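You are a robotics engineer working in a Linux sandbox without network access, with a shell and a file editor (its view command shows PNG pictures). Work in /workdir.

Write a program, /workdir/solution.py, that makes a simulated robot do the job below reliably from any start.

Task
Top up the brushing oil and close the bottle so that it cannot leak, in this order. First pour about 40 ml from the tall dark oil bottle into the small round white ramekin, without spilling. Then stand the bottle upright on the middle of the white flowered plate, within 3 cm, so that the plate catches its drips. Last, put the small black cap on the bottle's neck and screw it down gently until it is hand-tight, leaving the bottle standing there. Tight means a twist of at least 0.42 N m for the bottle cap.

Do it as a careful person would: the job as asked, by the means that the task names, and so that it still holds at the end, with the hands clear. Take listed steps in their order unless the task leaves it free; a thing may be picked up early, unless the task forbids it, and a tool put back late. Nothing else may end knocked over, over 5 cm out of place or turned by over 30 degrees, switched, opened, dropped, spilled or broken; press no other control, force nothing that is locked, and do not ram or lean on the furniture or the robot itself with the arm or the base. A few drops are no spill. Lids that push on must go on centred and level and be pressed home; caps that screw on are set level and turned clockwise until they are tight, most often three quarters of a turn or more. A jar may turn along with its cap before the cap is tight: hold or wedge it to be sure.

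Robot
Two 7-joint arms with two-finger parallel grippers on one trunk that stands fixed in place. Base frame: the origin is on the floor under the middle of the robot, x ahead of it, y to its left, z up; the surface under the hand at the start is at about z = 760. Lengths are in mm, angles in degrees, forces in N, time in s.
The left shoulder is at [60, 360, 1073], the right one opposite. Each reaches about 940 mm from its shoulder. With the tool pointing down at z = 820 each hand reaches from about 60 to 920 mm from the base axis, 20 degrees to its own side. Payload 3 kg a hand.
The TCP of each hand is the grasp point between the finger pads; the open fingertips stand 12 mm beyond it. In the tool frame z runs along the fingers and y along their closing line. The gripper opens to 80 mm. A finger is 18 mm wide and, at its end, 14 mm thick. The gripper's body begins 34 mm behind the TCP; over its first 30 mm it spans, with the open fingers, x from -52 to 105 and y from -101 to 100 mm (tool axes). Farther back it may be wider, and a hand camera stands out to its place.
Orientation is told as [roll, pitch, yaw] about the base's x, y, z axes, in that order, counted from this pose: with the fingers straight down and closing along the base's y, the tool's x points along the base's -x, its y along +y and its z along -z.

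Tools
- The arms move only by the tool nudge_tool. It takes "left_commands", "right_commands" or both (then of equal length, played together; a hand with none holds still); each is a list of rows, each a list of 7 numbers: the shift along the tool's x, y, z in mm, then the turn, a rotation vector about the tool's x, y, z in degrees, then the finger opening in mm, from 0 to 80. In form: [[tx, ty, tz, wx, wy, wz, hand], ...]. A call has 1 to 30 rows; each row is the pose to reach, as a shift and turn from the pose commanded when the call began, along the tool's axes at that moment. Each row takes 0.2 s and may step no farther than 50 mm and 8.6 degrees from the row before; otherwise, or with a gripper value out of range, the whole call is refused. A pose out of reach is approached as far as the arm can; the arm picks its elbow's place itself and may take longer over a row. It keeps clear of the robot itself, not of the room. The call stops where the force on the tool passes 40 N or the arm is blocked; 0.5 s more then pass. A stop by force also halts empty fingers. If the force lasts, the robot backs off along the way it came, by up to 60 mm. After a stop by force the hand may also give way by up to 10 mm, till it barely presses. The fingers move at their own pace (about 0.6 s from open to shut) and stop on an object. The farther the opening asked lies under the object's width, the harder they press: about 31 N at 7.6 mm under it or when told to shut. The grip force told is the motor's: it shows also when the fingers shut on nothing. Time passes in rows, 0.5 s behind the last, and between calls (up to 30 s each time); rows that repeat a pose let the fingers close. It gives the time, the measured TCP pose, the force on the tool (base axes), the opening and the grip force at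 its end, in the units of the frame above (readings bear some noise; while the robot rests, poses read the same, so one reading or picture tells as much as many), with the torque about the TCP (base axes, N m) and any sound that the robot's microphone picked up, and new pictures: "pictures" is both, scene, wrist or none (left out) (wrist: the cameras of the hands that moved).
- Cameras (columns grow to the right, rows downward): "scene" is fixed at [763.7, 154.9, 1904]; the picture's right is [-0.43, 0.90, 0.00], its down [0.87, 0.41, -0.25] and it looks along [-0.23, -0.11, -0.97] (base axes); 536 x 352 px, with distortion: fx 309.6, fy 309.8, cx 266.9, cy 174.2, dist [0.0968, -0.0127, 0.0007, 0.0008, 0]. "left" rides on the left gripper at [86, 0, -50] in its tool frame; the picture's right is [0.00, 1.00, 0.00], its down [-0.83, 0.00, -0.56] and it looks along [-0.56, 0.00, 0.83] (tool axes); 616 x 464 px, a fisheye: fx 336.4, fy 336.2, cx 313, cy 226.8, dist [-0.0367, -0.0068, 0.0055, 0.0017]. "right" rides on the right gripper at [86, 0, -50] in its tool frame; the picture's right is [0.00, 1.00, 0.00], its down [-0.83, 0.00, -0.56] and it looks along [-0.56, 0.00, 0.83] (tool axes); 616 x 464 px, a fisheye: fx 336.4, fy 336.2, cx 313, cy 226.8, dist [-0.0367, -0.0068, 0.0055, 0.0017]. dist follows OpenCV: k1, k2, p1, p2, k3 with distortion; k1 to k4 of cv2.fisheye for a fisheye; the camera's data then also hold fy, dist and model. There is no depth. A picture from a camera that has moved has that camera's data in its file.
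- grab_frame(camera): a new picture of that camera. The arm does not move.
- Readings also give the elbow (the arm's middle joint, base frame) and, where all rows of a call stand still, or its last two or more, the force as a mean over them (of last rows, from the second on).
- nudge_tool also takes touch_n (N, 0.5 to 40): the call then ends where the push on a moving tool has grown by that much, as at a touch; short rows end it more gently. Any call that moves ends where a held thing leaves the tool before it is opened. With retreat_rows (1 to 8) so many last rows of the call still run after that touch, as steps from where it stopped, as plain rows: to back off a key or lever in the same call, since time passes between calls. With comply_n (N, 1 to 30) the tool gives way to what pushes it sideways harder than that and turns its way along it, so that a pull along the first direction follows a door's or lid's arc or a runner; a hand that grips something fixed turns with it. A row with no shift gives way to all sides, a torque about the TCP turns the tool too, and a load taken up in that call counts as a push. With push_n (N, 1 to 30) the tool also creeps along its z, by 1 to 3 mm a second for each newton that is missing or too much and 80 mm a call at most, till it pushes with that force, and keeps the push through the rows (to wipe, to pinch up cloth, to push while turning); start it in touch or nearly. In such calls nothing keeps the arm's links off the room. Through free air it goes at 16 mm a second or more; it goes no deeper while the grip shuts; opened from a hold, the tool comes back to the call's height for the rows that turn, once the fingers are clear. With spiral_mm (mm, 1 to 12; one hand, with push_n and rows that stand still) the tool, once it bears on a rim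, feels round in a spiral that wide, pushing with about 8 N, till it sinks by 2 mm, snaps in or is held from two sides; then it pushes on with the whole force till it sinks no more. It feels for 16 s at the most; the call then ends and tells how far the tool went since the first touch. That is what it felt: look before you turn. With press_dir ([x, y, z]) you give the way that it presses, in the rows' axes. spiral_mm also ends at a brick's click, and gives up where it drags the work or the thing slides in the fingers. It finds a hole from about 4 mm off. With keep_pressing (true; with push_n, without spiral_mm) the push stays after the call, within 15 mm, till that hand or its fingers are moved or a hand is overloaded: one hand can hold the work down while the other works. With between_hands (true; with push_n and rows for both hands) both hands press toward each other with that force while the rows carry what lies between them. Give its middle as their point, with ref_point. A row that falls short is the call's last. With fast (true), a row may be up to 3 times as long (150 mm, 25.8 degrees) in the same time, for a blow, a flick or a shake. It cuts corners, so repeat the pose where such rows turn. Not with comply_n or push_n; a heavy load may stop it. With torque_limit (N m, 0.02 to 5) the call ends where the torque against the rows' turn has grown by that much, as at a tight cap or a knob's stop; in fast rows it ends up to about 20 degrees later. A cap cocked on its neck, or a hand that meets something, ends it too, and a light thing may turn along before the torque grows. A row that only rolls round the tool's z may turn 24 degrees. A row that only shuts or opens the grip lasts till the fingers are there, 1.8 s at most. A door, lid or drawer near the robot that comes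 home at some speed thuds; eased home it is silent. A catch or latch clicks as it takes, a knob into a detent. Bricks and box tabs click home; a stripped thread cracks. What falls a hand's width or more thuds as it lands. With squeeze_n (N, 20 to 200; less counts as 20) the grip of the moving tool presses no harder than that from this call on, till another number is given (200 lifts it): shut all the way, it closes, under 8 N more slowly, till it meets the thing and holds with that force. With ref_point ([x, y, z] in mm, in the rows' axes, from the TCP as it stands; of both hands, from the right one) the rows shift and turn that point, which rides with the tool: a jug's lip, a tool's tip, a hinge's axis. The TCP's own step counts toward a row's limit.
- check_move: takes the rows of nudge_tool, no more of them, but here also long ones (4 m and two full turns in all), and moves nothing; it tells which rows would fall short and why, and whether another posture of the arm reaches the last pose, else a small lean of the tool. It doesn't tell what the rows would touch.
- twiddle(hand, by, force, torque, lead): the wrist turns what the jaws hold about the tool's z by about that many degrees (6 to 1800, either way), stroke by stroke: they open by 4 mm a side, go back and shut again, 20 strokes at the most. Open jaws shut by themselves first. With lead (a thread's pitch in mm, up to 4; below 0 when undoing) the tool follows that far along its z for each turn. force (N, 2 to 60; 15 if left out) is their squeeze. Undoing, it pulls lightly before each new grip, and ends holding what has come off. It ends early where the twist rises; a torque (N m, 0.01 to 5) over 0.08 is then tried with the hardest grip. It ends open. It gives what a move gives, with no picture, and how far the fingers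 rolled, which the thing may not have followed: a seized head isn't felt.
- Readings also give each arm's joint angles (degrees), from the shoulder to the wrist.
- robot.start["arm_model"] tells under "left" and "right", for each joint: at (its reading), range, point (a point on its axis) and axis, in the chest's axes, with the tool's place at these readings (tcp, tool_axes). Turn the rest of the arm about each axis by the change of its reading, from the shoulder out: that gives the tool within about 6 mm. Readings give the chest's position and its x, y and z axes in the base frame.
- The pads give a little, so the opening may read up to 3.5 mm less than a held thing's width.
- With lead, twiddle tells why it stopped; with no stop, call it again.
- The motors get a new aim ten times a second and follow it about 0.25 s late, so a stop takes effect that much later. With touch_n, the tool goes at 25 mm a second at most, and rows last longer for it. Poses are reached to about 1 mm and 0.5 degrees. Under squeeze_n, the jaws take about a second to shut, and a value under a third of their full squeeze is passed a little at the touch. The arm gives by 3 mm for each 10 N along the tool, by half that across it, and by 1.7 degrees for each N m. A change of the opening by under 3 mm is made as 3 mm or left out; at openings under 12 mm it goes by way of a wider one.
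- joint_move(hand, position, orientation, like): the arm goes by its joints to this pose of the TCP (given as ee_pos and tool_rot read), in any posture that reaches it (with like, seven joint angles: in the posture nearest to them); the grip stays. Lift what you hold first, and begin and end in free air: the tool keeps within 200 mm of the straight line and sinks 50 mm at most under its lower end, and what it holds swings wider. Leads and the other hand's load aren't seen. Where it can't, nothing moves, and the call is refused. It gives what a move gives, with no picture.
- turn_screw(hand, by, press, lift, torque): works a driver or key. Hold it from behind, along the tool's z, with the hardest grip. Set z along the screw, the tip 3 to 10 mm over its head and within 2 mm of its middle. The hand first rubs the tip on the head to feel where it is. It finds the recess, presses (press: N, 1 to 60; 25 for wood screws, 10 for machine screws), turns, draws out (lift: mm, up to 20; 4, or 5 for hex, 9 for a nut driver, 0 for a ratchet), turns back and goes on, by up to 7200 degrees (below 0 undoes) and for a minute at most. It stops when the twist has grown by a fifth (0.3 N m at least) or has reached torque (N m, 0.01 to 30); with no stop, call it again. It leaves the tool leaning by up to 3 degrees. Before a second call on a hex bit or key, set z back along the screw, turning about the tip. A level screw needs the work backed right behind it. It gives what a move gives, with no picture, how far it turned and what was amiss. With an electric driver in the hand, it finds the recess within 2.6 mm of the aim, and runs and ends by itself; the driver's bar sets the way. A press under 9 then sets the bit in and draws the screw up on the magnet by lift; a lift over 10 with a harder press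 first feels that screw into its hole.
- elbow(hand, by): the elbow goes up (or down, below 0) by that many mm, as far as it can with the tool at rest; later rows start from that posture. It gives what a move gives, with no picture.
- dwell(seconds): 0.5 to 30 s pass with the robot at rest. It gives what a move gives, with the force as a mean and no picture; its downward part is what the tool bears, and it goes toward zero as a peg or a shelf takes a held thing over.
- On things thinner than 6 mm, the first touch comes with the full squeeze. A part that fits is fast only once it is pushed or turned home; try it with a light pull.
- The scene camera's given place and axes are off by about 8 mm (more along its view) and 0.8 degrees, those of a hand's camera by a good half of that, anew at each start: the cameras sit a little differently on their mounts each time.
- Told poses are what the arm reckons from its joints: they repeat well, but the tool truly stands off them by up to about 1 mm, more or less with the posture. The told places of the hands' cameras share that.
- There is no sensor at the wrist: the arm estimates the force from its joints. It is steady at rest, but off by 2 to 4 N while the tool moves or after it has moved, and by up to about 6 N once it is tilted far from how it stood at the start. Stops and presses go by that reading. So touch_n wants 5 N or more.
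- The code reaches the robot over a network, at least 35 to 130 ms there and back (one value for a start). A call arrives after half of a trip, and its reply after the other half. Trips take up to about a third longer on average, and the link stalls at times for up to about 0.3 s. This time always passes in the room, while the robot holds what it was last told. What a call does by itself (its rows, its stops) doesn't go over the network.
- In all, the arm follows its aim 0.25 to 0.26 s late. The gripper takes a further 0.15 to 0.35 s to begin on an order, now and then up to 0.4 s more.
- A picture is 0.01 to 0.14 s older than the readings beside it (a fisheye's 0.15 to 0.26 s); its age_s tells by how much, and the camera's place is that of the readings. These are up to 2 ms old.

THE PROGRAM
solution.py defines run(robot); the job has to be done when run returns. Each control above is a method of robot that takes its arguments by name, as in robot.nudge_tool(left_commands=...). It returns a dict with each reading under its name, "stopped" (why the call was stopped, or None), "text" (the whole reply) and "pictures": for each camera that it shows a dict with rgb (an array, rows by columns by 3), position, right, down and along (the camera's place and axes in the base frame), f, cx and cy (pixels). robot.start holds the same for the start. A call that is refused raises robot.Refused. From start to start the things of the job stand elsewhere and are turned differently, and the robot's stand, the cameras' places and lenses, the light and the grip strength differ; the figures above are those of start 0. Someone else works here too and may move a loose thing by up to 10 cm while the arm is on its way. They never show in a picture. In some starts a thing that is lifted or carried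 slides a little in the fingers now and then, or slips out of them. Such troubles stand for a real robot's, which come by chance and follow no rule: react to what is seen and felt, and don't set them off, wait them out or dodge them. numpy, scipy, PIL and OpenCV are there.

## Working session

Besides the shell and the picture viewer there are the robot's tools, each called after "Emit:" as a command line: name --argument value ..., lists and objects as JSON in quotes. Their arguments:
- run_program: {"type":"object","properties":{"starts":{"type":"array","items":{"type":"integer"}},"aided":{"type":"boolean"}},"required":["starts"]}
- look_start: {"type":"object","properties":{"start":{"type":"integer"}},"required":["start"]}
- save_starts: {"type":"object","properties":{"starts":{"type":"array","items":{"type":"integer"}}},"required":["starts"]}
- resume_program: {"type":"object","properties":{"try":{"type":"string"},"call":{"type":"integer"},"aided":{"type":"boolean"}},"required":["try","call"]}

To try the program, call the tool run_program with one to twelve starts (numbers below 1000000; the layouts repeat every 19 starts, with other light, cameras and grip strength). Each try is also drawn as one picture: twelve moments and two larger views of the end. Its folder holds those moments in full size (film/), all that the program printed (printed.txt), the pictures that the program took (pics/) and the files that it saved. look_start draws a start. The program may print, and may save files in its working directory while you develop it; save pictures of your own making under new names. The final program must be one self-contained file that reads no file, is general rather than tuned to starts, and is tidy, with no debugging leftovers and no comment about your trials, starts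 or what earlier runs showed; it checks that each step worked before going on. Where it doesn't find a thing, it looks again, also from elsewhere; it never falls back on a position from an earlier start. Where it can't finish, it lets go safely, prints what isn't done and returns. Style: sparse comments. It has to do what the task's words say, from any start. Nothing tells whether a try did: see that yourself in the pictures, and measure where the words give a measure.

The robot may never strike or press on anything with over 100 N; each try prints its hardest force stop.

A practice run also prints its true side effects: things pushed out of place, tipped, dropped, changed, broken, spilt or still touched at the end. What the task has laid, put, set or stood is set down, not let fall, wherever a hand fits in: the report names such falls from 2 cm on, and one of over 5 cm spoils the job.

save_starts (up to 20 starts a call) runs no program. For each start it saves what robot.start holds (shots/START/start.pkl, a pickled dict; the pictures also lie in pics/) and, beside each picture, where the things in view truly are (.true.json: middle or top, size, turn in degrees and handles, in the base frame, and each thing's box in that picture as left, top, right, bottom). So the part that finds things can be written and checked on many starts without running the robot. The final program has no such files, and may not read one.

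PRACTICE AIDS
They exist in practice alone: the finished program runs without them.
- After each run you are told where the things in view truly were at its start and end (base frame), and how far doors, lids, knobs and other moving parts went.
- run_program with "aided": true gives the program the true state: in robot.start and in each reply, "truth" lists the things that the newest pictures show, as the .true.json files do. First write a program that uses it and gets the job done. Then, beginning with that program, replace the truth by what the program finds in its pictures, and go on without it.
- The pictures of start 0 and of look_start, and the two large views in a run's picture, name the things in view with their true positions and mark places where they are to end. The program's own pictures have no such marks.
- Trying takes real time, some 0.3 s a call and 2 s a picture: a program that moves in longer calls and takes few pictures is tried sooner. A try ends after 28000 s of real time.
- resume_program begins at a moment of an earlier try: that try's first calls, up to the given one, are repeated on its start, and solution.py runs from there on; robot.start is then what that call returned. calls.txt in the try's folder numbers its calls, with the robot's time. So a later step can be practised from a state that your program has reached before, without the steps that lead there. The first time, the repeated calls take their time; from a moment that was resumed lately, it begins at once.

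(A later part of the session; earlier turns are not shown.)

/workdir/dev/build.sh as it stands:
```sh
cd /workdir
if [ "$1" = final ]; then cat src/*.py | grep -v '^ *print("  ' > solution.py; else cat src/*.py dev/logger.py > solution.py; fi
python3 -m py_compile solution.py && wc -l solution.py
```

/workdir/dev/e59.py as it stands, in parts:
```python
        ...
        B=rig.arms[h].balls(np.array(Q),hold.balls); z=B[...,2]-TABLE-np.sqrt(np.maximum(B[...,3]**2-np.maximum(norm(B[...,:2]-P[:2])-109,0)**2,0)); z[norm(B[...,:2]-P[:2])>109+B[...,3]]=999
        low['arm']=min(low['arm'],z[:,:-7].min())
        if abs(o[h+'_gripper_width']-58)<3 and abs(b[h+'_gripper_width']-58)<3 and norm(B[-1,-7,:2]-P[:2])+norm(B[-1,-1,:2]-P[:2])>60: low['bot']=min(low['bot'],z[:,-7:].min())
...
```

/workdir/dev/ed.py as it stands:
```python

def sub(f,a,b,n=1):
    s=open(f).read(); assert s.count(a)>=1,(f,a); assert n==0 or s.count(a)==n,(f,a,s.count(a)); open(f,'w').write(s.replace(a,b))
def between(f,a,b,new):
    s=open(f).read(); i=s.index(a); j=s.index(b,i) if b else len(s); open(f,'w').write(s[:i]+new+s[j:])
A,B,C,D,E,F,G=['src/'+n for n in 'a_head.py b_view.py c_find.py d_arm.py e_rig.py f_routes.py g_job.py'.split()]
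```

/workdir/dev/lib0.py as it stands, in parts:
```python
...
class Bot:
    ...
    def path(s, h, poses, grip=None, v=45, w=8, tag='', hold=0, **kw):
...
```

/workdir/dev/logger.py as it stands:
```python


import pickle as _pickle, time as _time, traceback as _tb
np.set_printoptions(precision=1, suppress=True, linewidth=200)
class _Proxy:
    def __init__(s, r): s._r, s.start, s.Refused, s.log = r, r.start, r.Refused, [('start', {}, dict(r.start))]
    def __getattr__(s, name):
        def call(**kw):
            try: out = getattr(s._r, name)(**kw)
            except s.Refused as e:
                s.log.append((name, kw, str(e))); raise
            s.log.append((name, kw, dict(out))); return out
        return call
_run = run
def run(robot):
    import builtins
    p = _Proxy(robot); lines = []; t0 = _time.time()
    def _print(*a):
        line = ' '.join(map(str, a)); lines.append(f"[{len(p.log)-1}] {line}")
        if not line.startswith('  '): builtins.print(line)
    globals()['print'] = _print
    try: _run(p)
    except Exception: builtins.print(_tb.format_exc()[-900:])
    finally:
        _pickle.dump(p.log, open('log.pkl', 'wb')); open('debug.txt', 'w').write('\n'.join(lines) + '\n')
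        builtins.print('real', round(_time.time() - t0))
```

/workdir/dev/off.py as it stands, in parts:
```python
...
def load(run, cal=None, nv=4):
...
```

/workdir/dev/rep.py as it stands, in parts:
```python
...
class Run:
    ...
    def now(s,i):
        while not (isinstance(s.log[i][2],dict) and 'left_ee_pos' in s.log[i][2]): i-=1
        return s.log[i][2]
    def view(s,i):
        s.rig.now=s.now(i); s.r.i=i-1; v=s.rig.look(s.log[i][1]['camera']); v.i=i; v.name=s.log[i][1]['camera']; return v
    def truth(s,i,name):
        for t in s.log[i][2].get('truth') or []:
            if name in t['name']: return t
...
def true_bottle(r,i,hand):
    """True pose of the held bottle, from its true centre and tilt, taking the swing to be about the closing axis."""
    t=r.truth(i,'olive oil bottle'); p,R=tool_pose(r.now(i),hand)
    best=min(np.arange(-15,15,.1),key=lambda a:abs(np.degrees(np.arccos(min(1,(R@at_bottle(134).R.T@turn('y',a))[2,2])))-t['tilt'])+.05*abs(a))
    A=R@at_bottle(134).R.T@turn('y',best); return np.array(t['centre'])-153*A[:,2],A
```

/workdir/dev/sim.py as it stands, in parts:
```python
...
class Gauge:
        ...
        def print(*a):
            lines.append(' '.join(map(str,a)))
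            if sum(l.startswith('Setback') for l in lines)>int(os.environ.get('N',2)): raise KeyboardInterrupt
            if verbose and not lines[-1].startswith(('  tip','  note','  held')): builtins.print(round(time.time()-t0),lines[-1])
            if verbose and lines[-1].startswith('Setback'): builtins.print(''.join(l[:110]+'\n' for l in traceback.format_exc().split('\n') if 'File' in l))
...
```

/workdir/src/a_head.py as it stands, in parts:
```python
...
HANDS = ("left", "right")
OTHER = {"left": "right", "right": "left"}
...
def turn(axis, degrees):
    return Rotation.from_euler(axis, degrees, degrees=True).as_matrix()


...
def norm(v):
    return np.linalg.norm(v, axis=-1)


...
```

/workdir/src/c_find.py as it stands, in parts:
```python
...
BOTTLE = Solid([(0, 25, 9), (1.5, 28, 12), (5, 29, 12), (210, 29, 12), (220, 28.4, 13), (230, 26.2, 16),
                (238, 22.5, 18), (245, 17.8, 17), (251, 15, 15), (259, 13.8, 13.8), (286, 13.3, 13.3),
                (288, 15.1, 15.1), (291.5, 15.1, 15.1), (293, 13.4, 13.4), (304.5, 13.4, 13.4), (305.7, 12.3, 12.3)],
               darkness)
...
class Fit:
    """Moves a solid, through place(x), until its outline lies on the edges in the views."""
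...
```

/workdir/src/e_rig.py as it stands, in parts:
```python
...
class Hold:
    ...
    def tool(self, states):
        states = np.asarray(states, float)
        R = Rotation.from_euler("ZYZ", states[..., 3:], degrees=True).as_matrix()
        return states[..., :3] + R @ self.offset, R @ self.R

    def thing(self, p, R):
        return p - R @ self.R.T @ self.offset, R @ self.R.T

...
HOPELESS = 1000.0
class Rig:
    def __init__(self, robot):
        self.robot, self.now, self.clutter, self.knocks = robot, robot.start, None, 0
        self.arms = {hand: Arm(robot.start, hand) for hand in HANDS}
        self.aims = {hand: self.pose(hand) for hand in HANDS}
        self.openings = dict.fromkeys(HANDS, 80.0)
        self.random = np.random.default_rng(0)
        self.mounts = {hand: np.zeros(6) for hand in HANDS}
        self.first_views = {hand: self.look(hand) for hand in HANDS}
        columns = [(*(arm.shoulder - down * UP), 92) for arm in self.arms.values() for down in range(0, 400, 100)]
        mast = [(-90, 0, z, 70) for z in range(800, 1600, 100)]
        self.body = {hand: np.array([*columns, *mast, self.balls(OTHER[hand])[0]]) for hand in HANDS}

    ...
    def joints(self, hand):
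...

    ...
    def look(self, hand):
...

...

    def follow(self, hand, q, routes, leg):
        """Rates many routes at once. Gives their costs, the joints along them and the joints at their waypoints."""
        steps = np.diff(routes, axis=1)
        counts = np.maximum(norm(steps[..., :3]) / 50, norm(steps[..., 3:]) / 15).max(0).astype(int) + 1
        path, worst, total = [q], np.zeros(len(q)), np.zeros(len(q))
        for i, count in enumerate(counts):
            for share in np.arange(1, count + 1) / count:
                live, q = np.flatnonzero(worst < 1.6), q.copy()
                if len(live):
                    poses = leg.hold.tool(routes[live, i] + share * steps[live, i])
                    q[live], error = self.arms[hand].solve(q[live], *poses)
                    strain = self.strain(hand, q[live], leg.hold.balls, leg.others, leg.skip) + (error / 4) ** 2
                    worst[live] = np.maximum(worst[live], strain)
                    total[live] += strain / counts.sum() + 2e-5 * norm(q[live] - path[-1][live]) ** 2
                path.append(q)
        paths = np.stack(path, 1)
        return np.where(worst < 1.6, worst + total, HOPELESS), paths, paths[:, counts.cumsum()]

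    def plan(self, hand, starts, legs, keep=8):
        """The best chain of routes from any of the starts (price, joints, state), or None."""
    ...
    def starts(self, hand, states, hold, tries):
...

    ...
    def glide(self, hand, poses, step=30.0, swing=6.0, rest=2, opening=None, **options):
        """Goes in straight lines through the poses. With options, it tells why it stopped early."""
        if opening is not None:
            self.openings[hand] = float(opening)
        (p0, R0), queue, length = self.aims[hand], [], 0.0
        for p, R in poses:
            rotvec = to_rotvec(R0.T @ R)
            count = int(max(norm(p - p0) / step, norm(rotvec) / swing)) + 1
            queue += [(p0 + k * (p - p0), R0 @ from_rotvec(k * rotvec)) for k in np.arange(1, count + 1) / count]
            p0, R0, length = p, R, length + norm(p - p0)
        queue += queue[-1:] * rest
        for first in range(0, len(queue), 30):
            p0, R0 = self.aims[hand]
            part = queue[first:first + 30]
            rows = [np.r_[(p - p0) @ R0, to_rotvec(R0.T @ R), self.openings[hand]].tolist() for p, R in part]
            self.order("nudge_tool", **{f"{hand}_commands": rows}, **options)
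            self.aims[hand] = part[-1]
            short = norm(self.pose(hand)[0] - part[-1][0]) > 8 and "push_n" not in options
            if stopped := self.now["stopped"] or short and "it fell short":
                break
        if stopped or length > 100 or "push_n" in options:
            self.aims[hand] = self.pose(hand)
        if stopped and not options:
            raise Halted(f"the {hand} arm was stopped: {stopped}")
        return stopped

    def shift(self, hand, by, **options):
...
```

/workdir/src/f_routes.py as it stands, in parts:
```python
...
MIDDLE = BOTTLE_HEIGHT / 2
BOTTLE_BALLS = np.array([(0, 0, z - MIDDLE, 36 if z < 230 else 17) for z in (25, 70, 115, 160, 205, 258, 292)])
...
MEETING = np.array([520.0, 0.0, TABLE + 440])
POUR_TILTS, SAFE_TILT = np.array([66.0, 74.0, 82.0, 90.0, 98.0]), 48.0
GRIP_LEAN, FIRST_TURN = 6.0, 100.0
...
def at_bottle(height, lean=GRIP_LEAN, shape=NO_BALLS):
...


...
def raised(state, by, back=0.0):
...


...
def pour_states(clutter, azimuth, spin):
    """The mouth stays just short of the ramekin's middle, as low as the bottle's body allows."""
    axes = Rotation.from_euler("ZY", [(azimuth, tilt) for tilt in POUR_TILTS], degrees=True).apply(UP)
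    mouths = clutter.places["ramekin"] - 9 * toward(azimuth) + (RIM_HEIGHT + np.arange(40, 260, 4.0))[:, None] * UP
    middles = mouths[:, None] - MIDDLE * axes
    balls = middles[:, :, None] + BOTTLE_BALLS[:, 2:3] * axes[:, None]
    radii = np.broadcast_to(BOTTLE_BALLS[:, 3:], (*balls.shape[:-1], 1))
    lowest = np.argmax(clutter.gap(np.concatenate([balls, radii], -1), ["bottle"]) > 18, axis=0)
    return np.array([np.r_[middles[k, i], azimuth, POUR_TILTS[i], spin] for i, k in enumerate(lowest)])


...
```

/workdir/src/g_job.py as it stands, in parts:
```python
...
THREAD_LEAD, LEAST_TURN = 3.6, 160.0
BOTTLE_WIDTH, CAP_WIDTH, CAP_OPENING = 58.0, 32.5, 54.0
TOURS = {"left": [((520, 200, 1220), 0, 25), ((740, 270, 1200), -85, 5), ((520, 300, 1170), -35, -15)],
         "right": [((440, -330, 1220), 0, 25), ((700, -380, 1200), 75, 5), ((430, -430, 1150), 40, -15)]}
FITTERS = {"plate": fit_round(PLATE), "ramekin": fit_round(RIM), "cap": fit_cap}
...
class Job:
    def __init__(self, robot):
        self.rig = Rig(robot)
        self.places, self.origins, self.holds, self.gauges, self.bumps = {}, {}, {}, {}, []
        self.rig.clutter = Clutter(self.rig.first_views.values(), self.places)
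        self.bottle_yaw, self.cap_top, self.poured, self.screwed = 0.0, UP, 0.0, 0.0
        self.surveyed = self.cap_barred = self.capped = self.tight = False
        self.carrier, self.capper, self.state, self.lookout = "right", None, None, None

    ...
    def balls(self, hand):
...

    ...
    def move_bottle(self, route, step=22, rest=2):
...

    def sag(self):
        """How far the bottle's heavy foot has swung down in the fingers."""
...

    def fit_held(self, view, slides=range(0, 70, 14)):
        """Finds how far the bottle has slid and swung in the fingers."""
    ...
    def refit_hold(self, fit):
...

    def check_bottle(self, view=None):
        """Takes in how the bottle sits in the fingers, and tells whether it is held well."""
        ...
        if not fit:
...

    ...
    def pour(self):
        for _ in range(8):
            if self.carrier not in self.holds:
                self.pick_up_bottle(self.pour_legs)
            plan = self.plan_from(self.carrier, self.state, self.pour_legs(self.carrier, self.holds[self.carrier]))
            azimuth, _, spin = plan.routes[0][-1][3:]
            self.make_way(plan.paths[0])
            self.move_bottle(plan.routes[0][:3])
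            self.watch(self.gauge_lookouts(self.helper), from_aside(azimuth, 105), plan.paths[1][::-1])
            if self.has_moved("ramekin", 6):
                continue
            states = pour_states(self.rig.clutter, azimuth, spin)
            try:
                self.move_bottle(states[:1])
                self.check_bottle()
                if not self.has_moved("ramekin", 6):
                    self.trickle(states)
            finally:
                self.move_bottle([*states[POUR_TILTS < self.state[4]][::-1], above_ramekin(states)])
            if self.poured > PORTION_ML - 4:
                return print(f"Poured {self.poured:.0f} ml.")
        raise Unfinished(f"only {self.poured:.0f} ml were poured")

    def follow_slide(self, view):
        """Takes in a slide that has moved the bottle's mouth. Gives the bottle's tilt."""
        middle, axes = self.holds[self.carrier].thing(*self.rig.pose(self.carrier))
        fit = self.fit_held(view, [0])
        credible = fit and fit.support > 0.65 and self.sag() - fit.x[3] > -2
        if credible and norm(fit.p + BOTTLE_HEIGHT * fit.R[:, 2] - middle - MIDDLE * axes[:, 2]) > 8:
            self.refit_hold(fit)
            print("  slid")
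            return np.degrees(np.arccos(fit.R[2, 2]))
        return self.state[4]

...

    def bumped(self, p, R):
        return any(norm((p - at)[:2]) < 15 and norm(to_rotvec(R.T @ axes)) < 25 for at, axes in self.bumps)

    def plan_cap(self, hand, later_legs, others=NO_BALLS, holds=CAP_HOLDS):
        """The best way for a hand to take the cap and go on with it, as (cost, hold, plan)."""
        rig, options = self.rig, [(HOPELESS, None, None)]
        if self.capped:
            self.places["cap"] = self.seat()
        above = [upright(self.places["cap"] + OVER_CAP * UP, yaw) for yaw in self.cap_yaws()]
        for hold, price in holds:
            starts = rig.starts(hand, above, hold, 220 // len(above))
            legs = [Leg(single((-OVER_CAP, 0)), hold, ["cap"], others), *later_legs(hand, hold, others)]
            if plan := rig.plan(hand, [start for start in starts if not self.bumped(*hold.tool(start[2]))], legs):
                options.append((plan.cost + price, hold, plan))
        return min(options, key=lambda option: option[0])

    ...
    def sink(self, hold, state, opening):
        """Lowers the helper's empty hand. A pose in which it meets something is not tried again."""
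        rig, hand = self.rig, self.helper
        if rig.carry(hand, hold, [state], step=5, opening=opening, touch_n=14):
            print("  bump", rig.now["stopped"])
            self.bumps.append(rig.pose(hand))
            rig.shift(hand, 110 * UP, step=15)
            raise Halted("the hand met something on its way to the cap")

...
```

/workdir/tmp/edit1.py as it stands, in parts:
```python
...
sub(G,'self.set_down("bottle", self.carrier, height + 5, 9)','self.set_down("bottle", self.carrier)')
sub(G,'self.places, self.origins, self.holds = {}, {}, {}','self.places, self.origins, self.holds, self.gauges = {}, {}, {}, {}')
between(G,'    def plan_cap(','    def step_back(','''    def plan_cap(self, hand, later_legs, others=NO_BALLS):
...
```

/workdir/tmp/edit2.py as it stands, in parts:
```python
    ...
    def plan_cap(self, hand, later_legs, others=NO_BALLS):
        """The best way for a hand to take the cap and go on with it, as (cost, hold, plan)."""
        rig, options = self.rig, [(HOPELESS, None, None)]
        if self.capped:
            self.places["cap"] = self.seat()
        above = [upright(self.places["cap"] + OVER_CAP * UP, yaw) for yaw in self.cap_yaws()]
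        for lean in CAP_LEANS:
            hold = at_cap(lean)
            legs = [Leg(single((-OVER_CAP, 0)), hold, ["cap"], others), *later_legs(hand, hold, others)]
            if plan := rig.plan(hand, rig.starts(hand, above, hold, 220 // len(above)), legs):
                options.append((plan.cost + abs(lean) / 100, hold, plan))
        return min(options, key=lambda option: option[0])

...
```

View /tmp/e60.png

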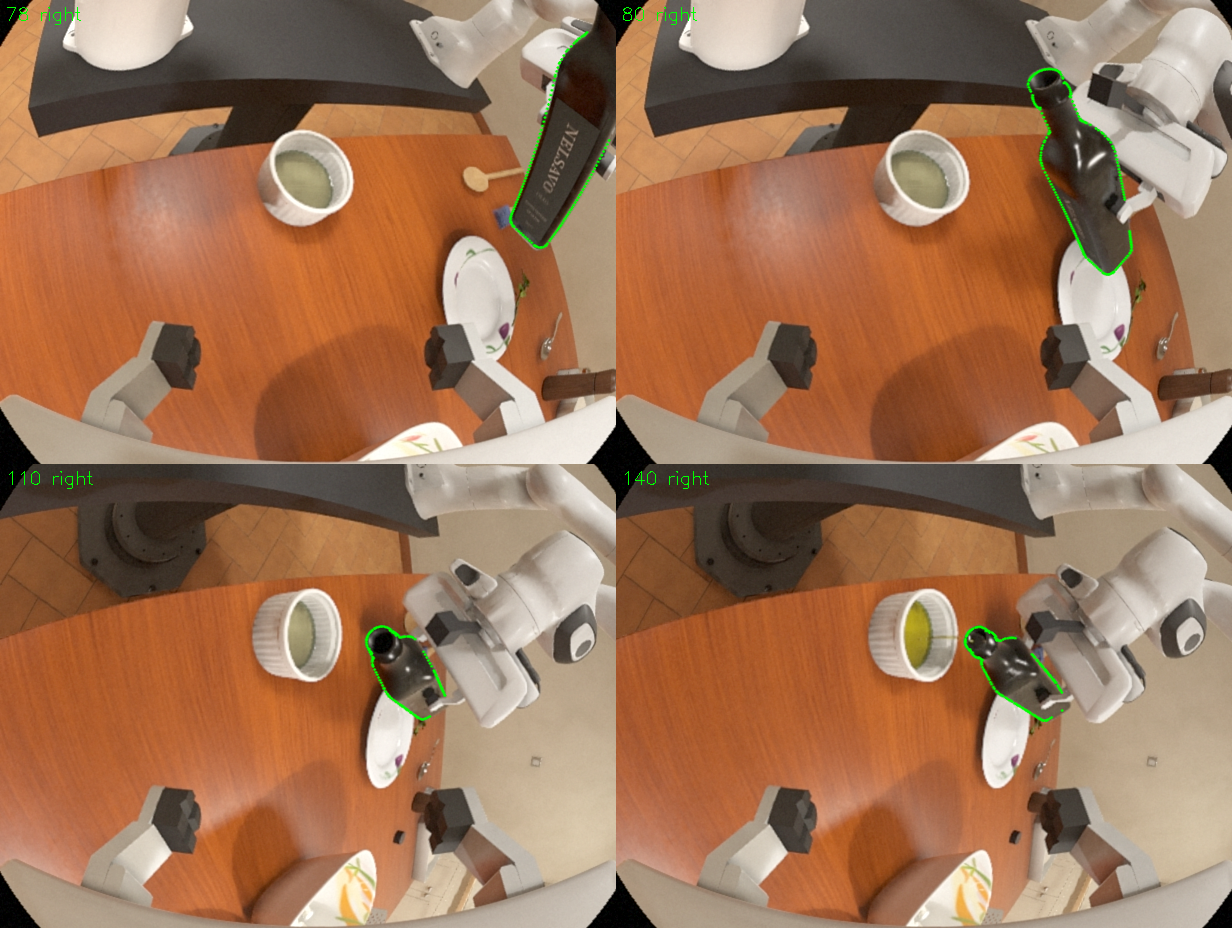

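```bash
cd /workdir && python3 - <<'EOF'
exec(open('dev/ed.py').read())
between(G,'    def fit_held','    def refit_hold','''    def fit_held(self, view, slides=range(0, 70, 14)):
        """Finds how the bottle sits in the fingers. It takes a clearly better fit to believe in a slide or swing."""
        pose, hold = self.rig.pose(self.carrier), self.holds[self.carrier]
        axes, before = hold.thing(*pose)[1], np.array([hold.offset[2] + MIDDLE, -hold.offset[0], 0, 0, 0])

        def place(x):
            swung = axes @ turn("y", x[3])
            return pose[0] + swung @ [x[1], x[2], -x[0]], swung @ turn("z", x[4])

        best = unmoved = Fit(BOTTLE, [view], place, before, (2, 1.5, 1.5, 0.5, 2))
        for slid, swing in itertools.product(slides, (0, -7)):
            if best.support < 0.88:
                fit = Fit(BOTTLE, [view], place, before + (slid, 0, 0, swing, 0), (12, 4, 1.5, 4, 2), (12, 6, 3, 3))
                if fit.support > max(best.support, unmoved.support + 0.1):
                    best = fit
        print("  held", best.x, [round(unmoved.support, 2), round(best.support, 2)], best.count)
        return best if best.support > 0.55 and best.count > 40 else None

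''')
EOF
cat > dev/e61.py <<'EOF'
exec(open('dev/rep.py').read())
import re,builtins
SUP=[]; print=lambda *a:a[0]=='  held' and SUP.append(a[2])
if os.environ.get('PATCH'): exec(open(os.environ['PATCH']).read())
for run in sys.argv[1:]:
    run=os.path.basename(run); t=open(f'runs/{run}/debug.txt').read().split('Setback')[0]
    idx=[int(x) for x in re.findall(r'\[(\d+)\]   tip',t)][:-1]
    if not idx: continue
    idx=idx[:min([len(idx)]+[j for j in range(1,len(idx)) if idx[j]-idx[j-1]>4])]
    r=Run(run); job=r.job
    g=[x for x in re.findall(r'\[(\d+)\]   grasp \w+ ([\d.]+)',t) if int(x[0])<idx[0]][-1]
    pre=[int(x) for x in re.findall(r'\[(\d+)\]   held',t) if int(g[0])<int(x)<idx[0]]
    high=[int(x) for x in re.findall(r'\[(\d+)\]   note ramekin',t) if int(g[0])<int(x)<idx[0]][-2:-1]
    hand=job.carrier=OTHER[r.log[idx[0]][1]['camera']]
    job.holds[hand]=at_bottle(float(g[1]),shape=BOTTLE_BALLS); job.state=np.zeros(6); E=[]; out=''; SUP.clear()
    def st(): h=job.holds[hand]; return f"{h.offset[2]+MIDDLE:.0f},{-h.offset[0]:.0f},{job.sag():.0f}"
    for i in sorted(set(pre+high+idx[::2])):
        v=r.view(i); h=job.holds[hand]
        if i in high:
            job.follow_slide(v); out+=f" H{SUP[-1][1]*100:.0f}"+(':'+st() if h is not job.holds[hand] else ''); continue
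        if i in pre:
            if f:=job.fit_held(v): job.refit_hold(f)
            if i>pre[0]: out+=' '+(st() if f else 'NONE')
            continue
        job.follow_slide(v)
        if h is not job.holds[hand]: out+=f' !{i}:{st()}'
        m,A=job.holds[hand].thing(*r.rig.pose(hand))
        if r.truth(i,'olive oil bottle'):
            p,B=true_bottle(r,i,hand); d=m+MIDDLE*A[:,2]-p-306*B[:,2]
            E.append([np.degrees(np.arccos(A[2,2])-np.arccos(B[2,2])),norm(d[:2]),d[2]])
    E=np.array(E)
    builtins.print(run[1:3]+run[9:].rjust(4),out,f"s{np.median([s[0] for s in SUP])*100:.0f}",f"TRUE sw{abs(E[:,0]).max():.0f} xy{E[:,1].max():.0f} z{abs(E[:,2]).max():.0f}" if len(E) else '',flush=True)
EOF
export OMP_NUM_THREADS=1 OPENBLAS_NUM_THREADS=1; ls -d runs/*/log.pkl | cut -d/ -f2 | cut -c1-3 | uniq -c | tr '\n' ' '; (timeout 570 python3 dev/e61.py runs/031_* > /tmp/a.txt 2>&1 & timeout 570 python3 dev/e61.py runs/029_start135 runs/030_* > /tmp/b.txt 2>&1; wait); echo; cat /tmp/a.txt /tmp/b.txt | cut -c1-160
```

```text
      1 002       1 003       3 004       1 005       1 006       1 007       1 008       1 009       6 010       1 011       7 012       6 013       1 015       2 017       2 019       6 021       1 022       1 023      12 024      12 025      12 026       1 027      12 028      12 029      12 030      12 031 
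31 162  134,5,1 H100 135,2,0 s97 
31 163  134,4,-0 H88:134,0,1 137,1,2 s97 
31 164  137,6,0 H92:147,2,8 146,12,6 145,11,6 151,10,6 s92 
31 165  134,4,0 H96 135,2,2 s98 
31 166  135,3,0 H96 136,8,8 !66:140,12,7 s98 
31 167  134,6,0 H97 138,1,0 s90 
31 168  133,5,-0 H99 133,5,1 !119:138,9,0 s86 
31 169  139,4,-2 H96 141,8,2 s98 
31 170  137,5,0 H100 134,4,1 s93 
31 171  134,4,-0 H100 134,5,0 s98 
31 177  134,5,-0 H100:149,-7,-1 144,4,1 s98 
31 184  135,4,-0 H98 136,3,4 s100 
29 135  134,7,0 H93 135,7,0 !66:141,11,-0 s94 
30 135  136,8,-1 H89 147,4,4 s79 
30 152  133,2,0 H97 137,0,6 s98 
30 153  135,4,0 H100 137,3,1 s99 
30 154  136,6,-0 H89 136,2,-0 s92 
30 155  134,5,0 H82:136,3,1 135,7,1 s100 
30 156  133,4,0 H93 129,-0,1 s81 
30 157  135,4,1 H97:135,-1,2 134,2,1 s79 
30 158  133,6,-0 H100:142,-6,-2 134,5,1 s97 
30 159  134,4,-0 H98:140,1,0 137,6,-0 !61:142,10,-2 s99 
30 160  133,4,0 H75 132,4,1 s98 
30 161  136,6,0 H97 136,2,-0 !74:139,3,4 s86 
30 162  136,5,-0 H100 136,2,-0 s92 
```

```bash
cd /workdir && sed -e "s/        low\['arm'\]=min(low\['arm'\],z\[:,:-7\].min())/        if z[:,:-7].min()<48: j=np.unravel_index(z[:,:-7].argmin(),z[:,:-7].shape); builtins.print(i,n[:5],h,'ball',j[1],(B[j][:3]-P).round(),'z',z[j].round(),'w',o[h+'_gripper_width'])/" dev/e59.py > dev/e59b.py; export OMP_NUM_THREADS=1 OPENBLAS_NUM_THREADS=1; python3 dev/e59b.py 028_start123 029_start142 031_start168 031_start169 028_start132 026_start113 029_start151 | cut -c1-100 | awk '/^L/{print; n=0; next} n++<3' ; grep -n "plan\b\|grasp" runs/029_start142/debug.txt | cut -c1-150
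```

```text
163 nudge right ball 23 [117.  20.  55.] z 35.0 w 54.0
164 nudge right ball 23 [118.  21.  55.] z 36.0 w 32.3
167 nudge right ball 24 [-119.   18.   43.] z 24.0 w 32.3
L9:999/150
L9:999/151
62 nudge left ball 30 [-58.  98.  59.] z 45.0 w 58.8
64 nudge left ball 30 [-57.  99.  57.] z 43.0 w 58.8
66 nudge left ball 30 [-55. 100.  54.] z 40.0 w 58.8
L16:999/139
L17:999/126
L18:999/37
202 nudge right ball 23 [122. -20.  43.] z 26.0 w 32.6
203 nudge right ball 23 [122. -20.  55.] z 39.0 w 53.4
L18:999/-9
L18:999/193
14:[16]   grasp left 134.0 [774.1 -65.8 913.   20.    0.    0. ] 1.82
22:[41]   plan 5 5 1.65 [ 398.3   39.5  867.3 -100.    98.    40. ]
107:[141]   plan 3 3 0.12 [ 597.4  -28.9 1043.    45.     0.     0. ]
119:[176]   cap plan left 4.35 [ 0.   0.  15.8] [800.4  30.6 960.   90.    0.    0. ] [599.  182.4 760.   70.    0.    0. ] [0. 0. 1.]
132:[191]   grasp right 188.0 [600.8 -29.8 918.   44.7   0.    0. ] 0.57
139:[216]   cap plan left 0.96 [ 0.   0.  15.8] [597.2 181.5 960.  -40.    0.    0. ] [ 599.4  -32.  1061.  -180.     0.     0. ] [0. 0. 1.]
147:[228]   plan 2 1 0.55 [ 599.4  -32.  1061.  -180.     0.     0. ]
```

```bash
cd /workdir && cat > dev/e62.py <<'EOF'
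exec(open('dev/rep.py').read())
import builtins,re; print=lambda *a:None
for f in sorted(glob.glob('runs/0[23]*/debug.txt')):
    t=open(f).read(); m=re.findall(r'\[(\d+)\] Setback.*the (\w+) arm was stopped: it fell short',t)
    if not m: continue
    r=Run(f.split('/')[1]); rig=r.rig
    for i,h in m[:2]:
        i=int(i); rig.now=r.now(i); B=rig.balls(h); O=rig.balls(OTHER[h])
        g=lambda X:(lambda d:(round(d.min()),*map(int,np.unravel_index(d.argmin(),d.shape))))(cdist(B[6:,:3],X[:,:3])-X[:,3]-B[6:,3:])
        builtins.print(f[5:-10],i,h,'body',g(rig.body[h]),'other',g(O),'q',rig.joints(h).round(),'oq',rig.joints(OTHER[h]).round(),'wrist',B[10].round(),B[11].round(),B[12].round())
    builtins.print('   ',r.log[i][2]['text'][:400].split('clock')[0])
EOF
export OMP_NUM_THREADS=1 OPENBLAS_NUM_THREADS=1; python3 dev/e62.py
```

```text
028_start124 175 right body (37, 6, 16) other (9, 6, 0) q [ 75.  12.   4. 115. -79. 105. -51.] oq [ -30.   48.   66.   67.  -12.  101. -110.] wrist [ 140.   93. 1142.   62.] [ 162.  132. 1199.   52.] [ 163.  211. 1144.   47.]
    
028_start129 180 right body (46, 4, 16) other (24, 4, 0) q [ 72.  27.   3. 100. -72. 114. -49.] oq [ -25.   50.   64.   62.  -12.  102. -109.] wrist [ 177.  161. 1099.   62.] [ 210.  194. 1153.   52.] [ 230.  268. 1095.   47.]
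    
031_start162 192 right body (39, 4, 16) other (93, 17, 23) q [ 84.  28.  -9.  95. -69. 114. -55.] oq [121. -62. -72. 101. -39.  93. -68.] wrist [ 166.  183. 1122.   62.] [ 196.  212. 1181.   52.] [ 219.  290. 1130.   47.]
031_start162 216 right body (39, 4, 16) other (93, 17, 23) q [ 66.  28.  13.  94. -76. 120. -53.] oq [121. -62. -72. 101. -39.  93. -69.] wrist [ 166.  184. 1124.   62.] [ 197.  215. 1182.   52.] [ 219.  291. 1129.   47.]
    
```

```bash
cd /workdir && python3 - <<'EOF'
import pickle,re,collections
c=collections.Counter()
for run in ('026_start117','028_start128','030_start161','031_start162','028_start124','025_start103'):
    for n,k,o in pickle.load(open(f'runs/{run}/log.pkl','rb')):
        if isinstance(o,dict) and o.get('stopped'): c[n[:5]+' '+re.sub(r'[\d.]+|left|right','#',o['stopped'])[:150]]+=1
for k,v in c.items(): print(v,k)
EOF
```

```text
11 nudge stopped in row # (# hand): the force on the tool changed by as much as was asked; the commanded pose now lies on the row's line, as far along as the t
5 nudge stopped in row # (# hand): the held thing # the tool; the commanded pose is now the measured one
10 nudge stopped in row # (# hand): the force on the tool passed its limit at # N (the readings are from after the stop); the commanded pose is now the measure
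2 nudge stopped in row # (# hand): it sank and bears again, or is held from two sides; the commanded pose is now the measured one
2 twidd the twist at the wrist rose to the torque asked for
```

```bash
cd /workdir && python3 - <<'EOF'
exec(open('dev/ed.py').read())
sub(E,'''        self.mounts = {hand: np.zeros(6) for hand in HANDS}
''','''        self.mounts = {hand: np.zeros(6) for hand in HANDS}
        self.dead_ends = {hand: [] for hand in HANDS}
''')
sub(E,"np.array([*columns, *mast, self.balls(OTHER[hand])[0]])","np.array([*columns, *mast, (*self.arms[OTHER[hand]].shoulder, 160)])")
sub(E,'''    def follow(self, hand, q, routes, leg):''','''    def barred(self, hand, p, R):
        """Tells which poses are like one in which the hand got stuck, unless it is still there."""
        return np.any([(norm(p - at) < 30) & ((R * axes).sum((1, 2)) > 2.85)
                       for at, axes in self.dead_ends[hand] if norm(at - self.pose(hand)[0]) > 60], axis=0)

    def follow(self, hand, q, routes, leg):''')
sub(E,'''                    worst[live] = np.maximum(worst[live], strain)
''','''                    worst[live] = np.maximum(worst[live], strain + HOPELESS * self.barred(hand, *poses))
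''')
sub(E,'''        if stopped and not options:
            raise''','''        if stopped and not options:
            if "left the tool" not in stopped:
                self.dead_ends[hand].append(self.pose(hand))
            raise''')
sub(G,"self.places, self.origins, self.holds, self.gauges, self.bumps = {}, {}, {}, {}, []","self.places, self.origins, self.holds, self.gauges = {}, {}, {}, {}")
between(G,"    def bumped(self","    def plan_cap","")
sub(G,'''            starts = rig.starts(hand, above, hold, 220 // len(above))
''','')
sub(G,"rig.plan(hand, [start for start in starts if not self.bumped(*hold.tool(start[2]))], legs)","rig.plan(hand, rig.starts(hand, above, hold, 220 // len(above)), legs)")
sub(G,"self.bumps.append(rig.pose(hand))","rig.dead_ends[hand].append(rig.pose(hand))")
sub(F,"POUR_TILTS, SAFE_TILT = np.array([66.0, 74.0, 82.0, 90.0, 98.0]), 48.0","POUR_TILTS, POUR_GAPS, SAFE_TILT = np.array([66.0, 74.0, 82.0, 90.0, 98.0]), (34, 30, 25, 18, 18), 48.0")
sub(F,'["bottle"]) > 18, axis=0)','["bottle"]) > POUR_GAPS, axis=0)')
sub(G,'''                self.move_bottle(states[:1])
                self.check_bottle()
''','''                self.move_bottle([raised(states[0], 45)])
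                self.follow_slide(self.rig.look(self.helper), SLIDES)
                self.move_bottle(states[:1])
                self.check_bottle()
''')
sub(G,"def fit_held(self, view, slides=range(0, 70, 14)):","def fit_held(self, view, slides=SLIDES):")
sub(G,"def follow_slide(self, view):","def follow_slide(self, view, slides=(0,)):")
sub(G,"fit = self.fit_held(view, [0])","fit = self.fit_held(view, slides)")
sub(G,"BOTTLE_WIDTH, CAP_WIDTH, CAP_OPENING = 58.0, 32.5, 54.0\n","BOTTLE_WIDTH, CAP_WIDTH, CAP_OPENING = 58.0, 32.5, 54.0\nSLIDES = range(0, 70, 14)\n")
EOF
sh dev/build.sh; export OMP_NUM_THREADS=1 OPENBLAS_NUM_THREADS=1; (timeout 570 python3 dev/e61.py runs/021_* runs/024_* runs/025_* > /tmp/a.txt 2>&1 & timeout 570 python3 dev/e61.py runs/026_* runs/028_* > /tmp/b.txt 2>&1; wait); echo; cat /tmp/a.txt /tmp/b.txt | cut -c1-130
```

```text
1915 solution.py

21  39  148,4,-0 H0 149,1,-0 s100 TRUE sw1 xy5 z2
21  40  135,4,0 H92 135,3,9 s92 TRUE sw3 xy3 z6
21  44  135,4,0 H98 137,9,1 s98 TRUE sw1 xy4 z5
21  50  136,5,0 H97:144,-7,4 139,2,2 s98 TRUE sw1 xy7 z5
21  54  134,6,0 H100 136,4,0 s96 TRUE sw1 xy4 z2
24  59  133,7,-0 H93 139,3,0 s93 TRUE sw1 xy3 z3
24  60  137,3,-0 H75:137,5,1 142,8,1 !80:145,12,-0 s99 TRUE sw1 xy12 z8
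24  62  133,5,0 H95:151,2,-2 147,4,-0 s98 TRUE sw0 xy4 z3
24  64  133,4,0 H85 133,2,2 !87:138,7,1 s95 TRUE sw3 xy13 z9
24  65  135,1,-1 H88 139,5,2 s98 TRUE sw1 xy4 z2
24  66  134,6,0 H96 134,1,-0 s90 TRUE sw1 xy3 z2
24  67  135,4,0 H92 142,3,6 !89:143,1,9 s80 TRUE sw2 xy4 z6
24  68  135,4,-0 H98 138,3,1 s97 TRUE sw1 xy6 z3
24  71  135,5,0 H97:141,3,2 135,4,3 !77:141,8,2 s98 TRUE sw2 xy10 z9
24  72  134,4,-0 H100 137,1,0 s82 TRUE sw1 xy7 z3
24  74  134,2,-0 H85 130,2,1 !93:135,7,1 s97 TRUE sw1 xy7 z4
24  75  136,5,-0 H100 135,6,11 s95 TRUE sw1 xy5 z3
25 100  138,7,0 H86:144,2,0 144,3,0 s98 
25 101  134,5,-0 H100 137,3,-0 s98 
25 102  135,5,-0 H92 136,5,1 !61:141,10,-1 s99 
25 103  138,2,-1 H99:138,5,-0 139,7,-1 s98 
25 104  136,6,0 H96 133,1,-0 s91 
25 105  137,5,-1 H96 141,1,-1 s86 
25 106  136,2,-0 H95:141,7,3 144,9,3 !75:142,14,9 s93 
25 107  134,5,-0 H96:137,-3,2 138,1,0 s96 
25 108  136,7,-0 H100 135,3,0 s100 
25 109  137,3,-1 H93:143,1,1 138,6,1 !65:143,10,-1 s98 
25 110  137,5,-0 H96 136,2,0 s97 
25 111  135,5,0 H93 134,4,1 !70:134,4,10 s88 
26 100  137,5,0 H89:142,1,0 137,3,-0 s96 
26 106  137,0,-1 H96 140,5,1 s94 
26 111  135,4,0 H95 NONE !59:141,6,6 !67:145,5,9 s86 
26 112  136,4,0 H97 137,1,1 s95 
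26 113  134,6,0 H98 133,6,4 !80:132,7,9 !84:133,10,13 s95 
26 114  134,4,-0 H100 135,2,-0 s97 
26 115  135,5,-1 H0 135,1,-1 s100 
26 116  136,3,0 H94 141,2,3 s93 
26 117  135,5,0 H65 139,6,2 !103:143,11,0 s100 
26 118  134,3,0 H93 136,3,-1 !115:139,7,-2 s91 
26 119  134,4,0 H92:139,-0,0 137,3,0 s92 
26 120  138,6,0 H96 136,2,0 s99 
28 121  135,5,0 H90:146,5,8 141,8,7 !70:144,12,5 s98 
28 122  135,3,-0 H86 138,6,1 !72:139,8,4 s97 
28 123  134,4,-0 H85 135,1,-0 s90 
28 124  135,5,-0 H99 134,2,-0 s87 
28 125  134,3,0 H96 137,3,0 !62:138,3,12 !74:134,2,13 s97 
28 126  135,2,-0 H93:141,0,1 138,4,0 s98 
28 127  134,8,-0 H98 135,3,0 s99 
28 128  133,5,-0 H100 139,5,-0 !65:143,9,-1 s98 
28 129  133,5,-0 H97 141,5,4 s100 
28 130  134,6,-0 H99 135,6,0 s96 
28 131  135,3,-0 H99 136,-0,-1 s92 
28 132  133,7,1 H100 136,4,1 s100 
```

```bash
cd /workdir && cp -r src bak/src_1530; export OMP_NUM_THREADS=1 OPENBLAS_NUM_THREADS=1; (timeout 575 python3 dev/sim.py 0 0 1 2 3 4 5 6 7 8 9 > /tmp/a.txt 2>&1 & timeout 575 python3 dev/sim.py 0 10 11 12 13 14 15 16 17 18 > /tmp/b.txt 2>&1; wait); cat /tmp/a.txt /tmp/b.txt | cut -c1-200
```

```text
0 0 32s calls 133 pics 79 gaps [18. 20.] rr gauge 1.00 z46 d348 a-80 h48 Done.
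0 1 23s calls 133 pics 80 gaps [18. 26.] rr gauge 1.00 z46 d348 a60 h48 Done.
0 2 49s calls 147 pics 83 gaps [12. 29.] rcr gauge 1.00 z36 d354 a-40 h48 Done.
0 3 33s calls 153 pics 80 gaps [19. 29.] rl gauge 1.00 z36 d354 a-60 h48 Done.
0 4 35s calls 134 pics 80 gaps [10. 20.] rr gauge 1.00 z35 d294 a-60 h48 Done.
0 5 28s calls 145 pics 79 gaps [17. 26.] lr gauge 1.00 z36 d354 a60 h59 Done.
0 6 31s calls 157 pics 83 gaps [ 2. 29.] lcr gauge 1.00 z36 d354 a60 h48 Done.
0 7 27s calls 138 pics 80 gaps [22. 18.] rr gauge 1.00 z36 d354 a-60 h48 Done.
0 8 24s calls 132 pics 79 gaps [16. 19.] lr gauge 1.00 z34 d244 a80 h48 Done.
0 9 25s calls 172 pics 84 gaps [ 9. 12.] lcl gauge 1.00 z46 d348 a80 h81 Done.
0 10 27s calls 142 pics 79 gaps [10. 26.] lr gauge 1.00 z36 d354 a80 h48 Done.
0 11 63s calls 152 pics 84 gaps [ 9. 26.] rcr gauge 1.00 z46 d348 a-60 h40 Done.
0 12 37s calls 149 pics 83 gaps [13. 29.] lcr gauge 1.00 z36 d354 a60 h59 Done.
0 13 30s calls 154 pics 80 gaps [16. 18.] rl gauge 1.00 z36 d354 a-60 h48 Done.
0 14 31s calls 135 pics 80 gaps [16. 17.] rr gauge 1.00 z36 d354 a-60 h48 Done.
0 15 25s calls 137 pics 79 gaps [10. 26.] lr gauge 1.00 z36 d354 a80 h48 Done.
0 16 43s calls 133 pics 79 gaps [10. 26.] lr gauge 1.00 z34 d244 a80 h48 Done.
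0 17 35s calls 136 pics 79 gaps [22. 18.] rr gauge 1.00 z36 d354 a-60 h48 Done.
0 18 49s calls 164 pics 83 gaps [ 9. 26.] lcl gauge 1.00 z46 d348 a100 h59 Done.
```

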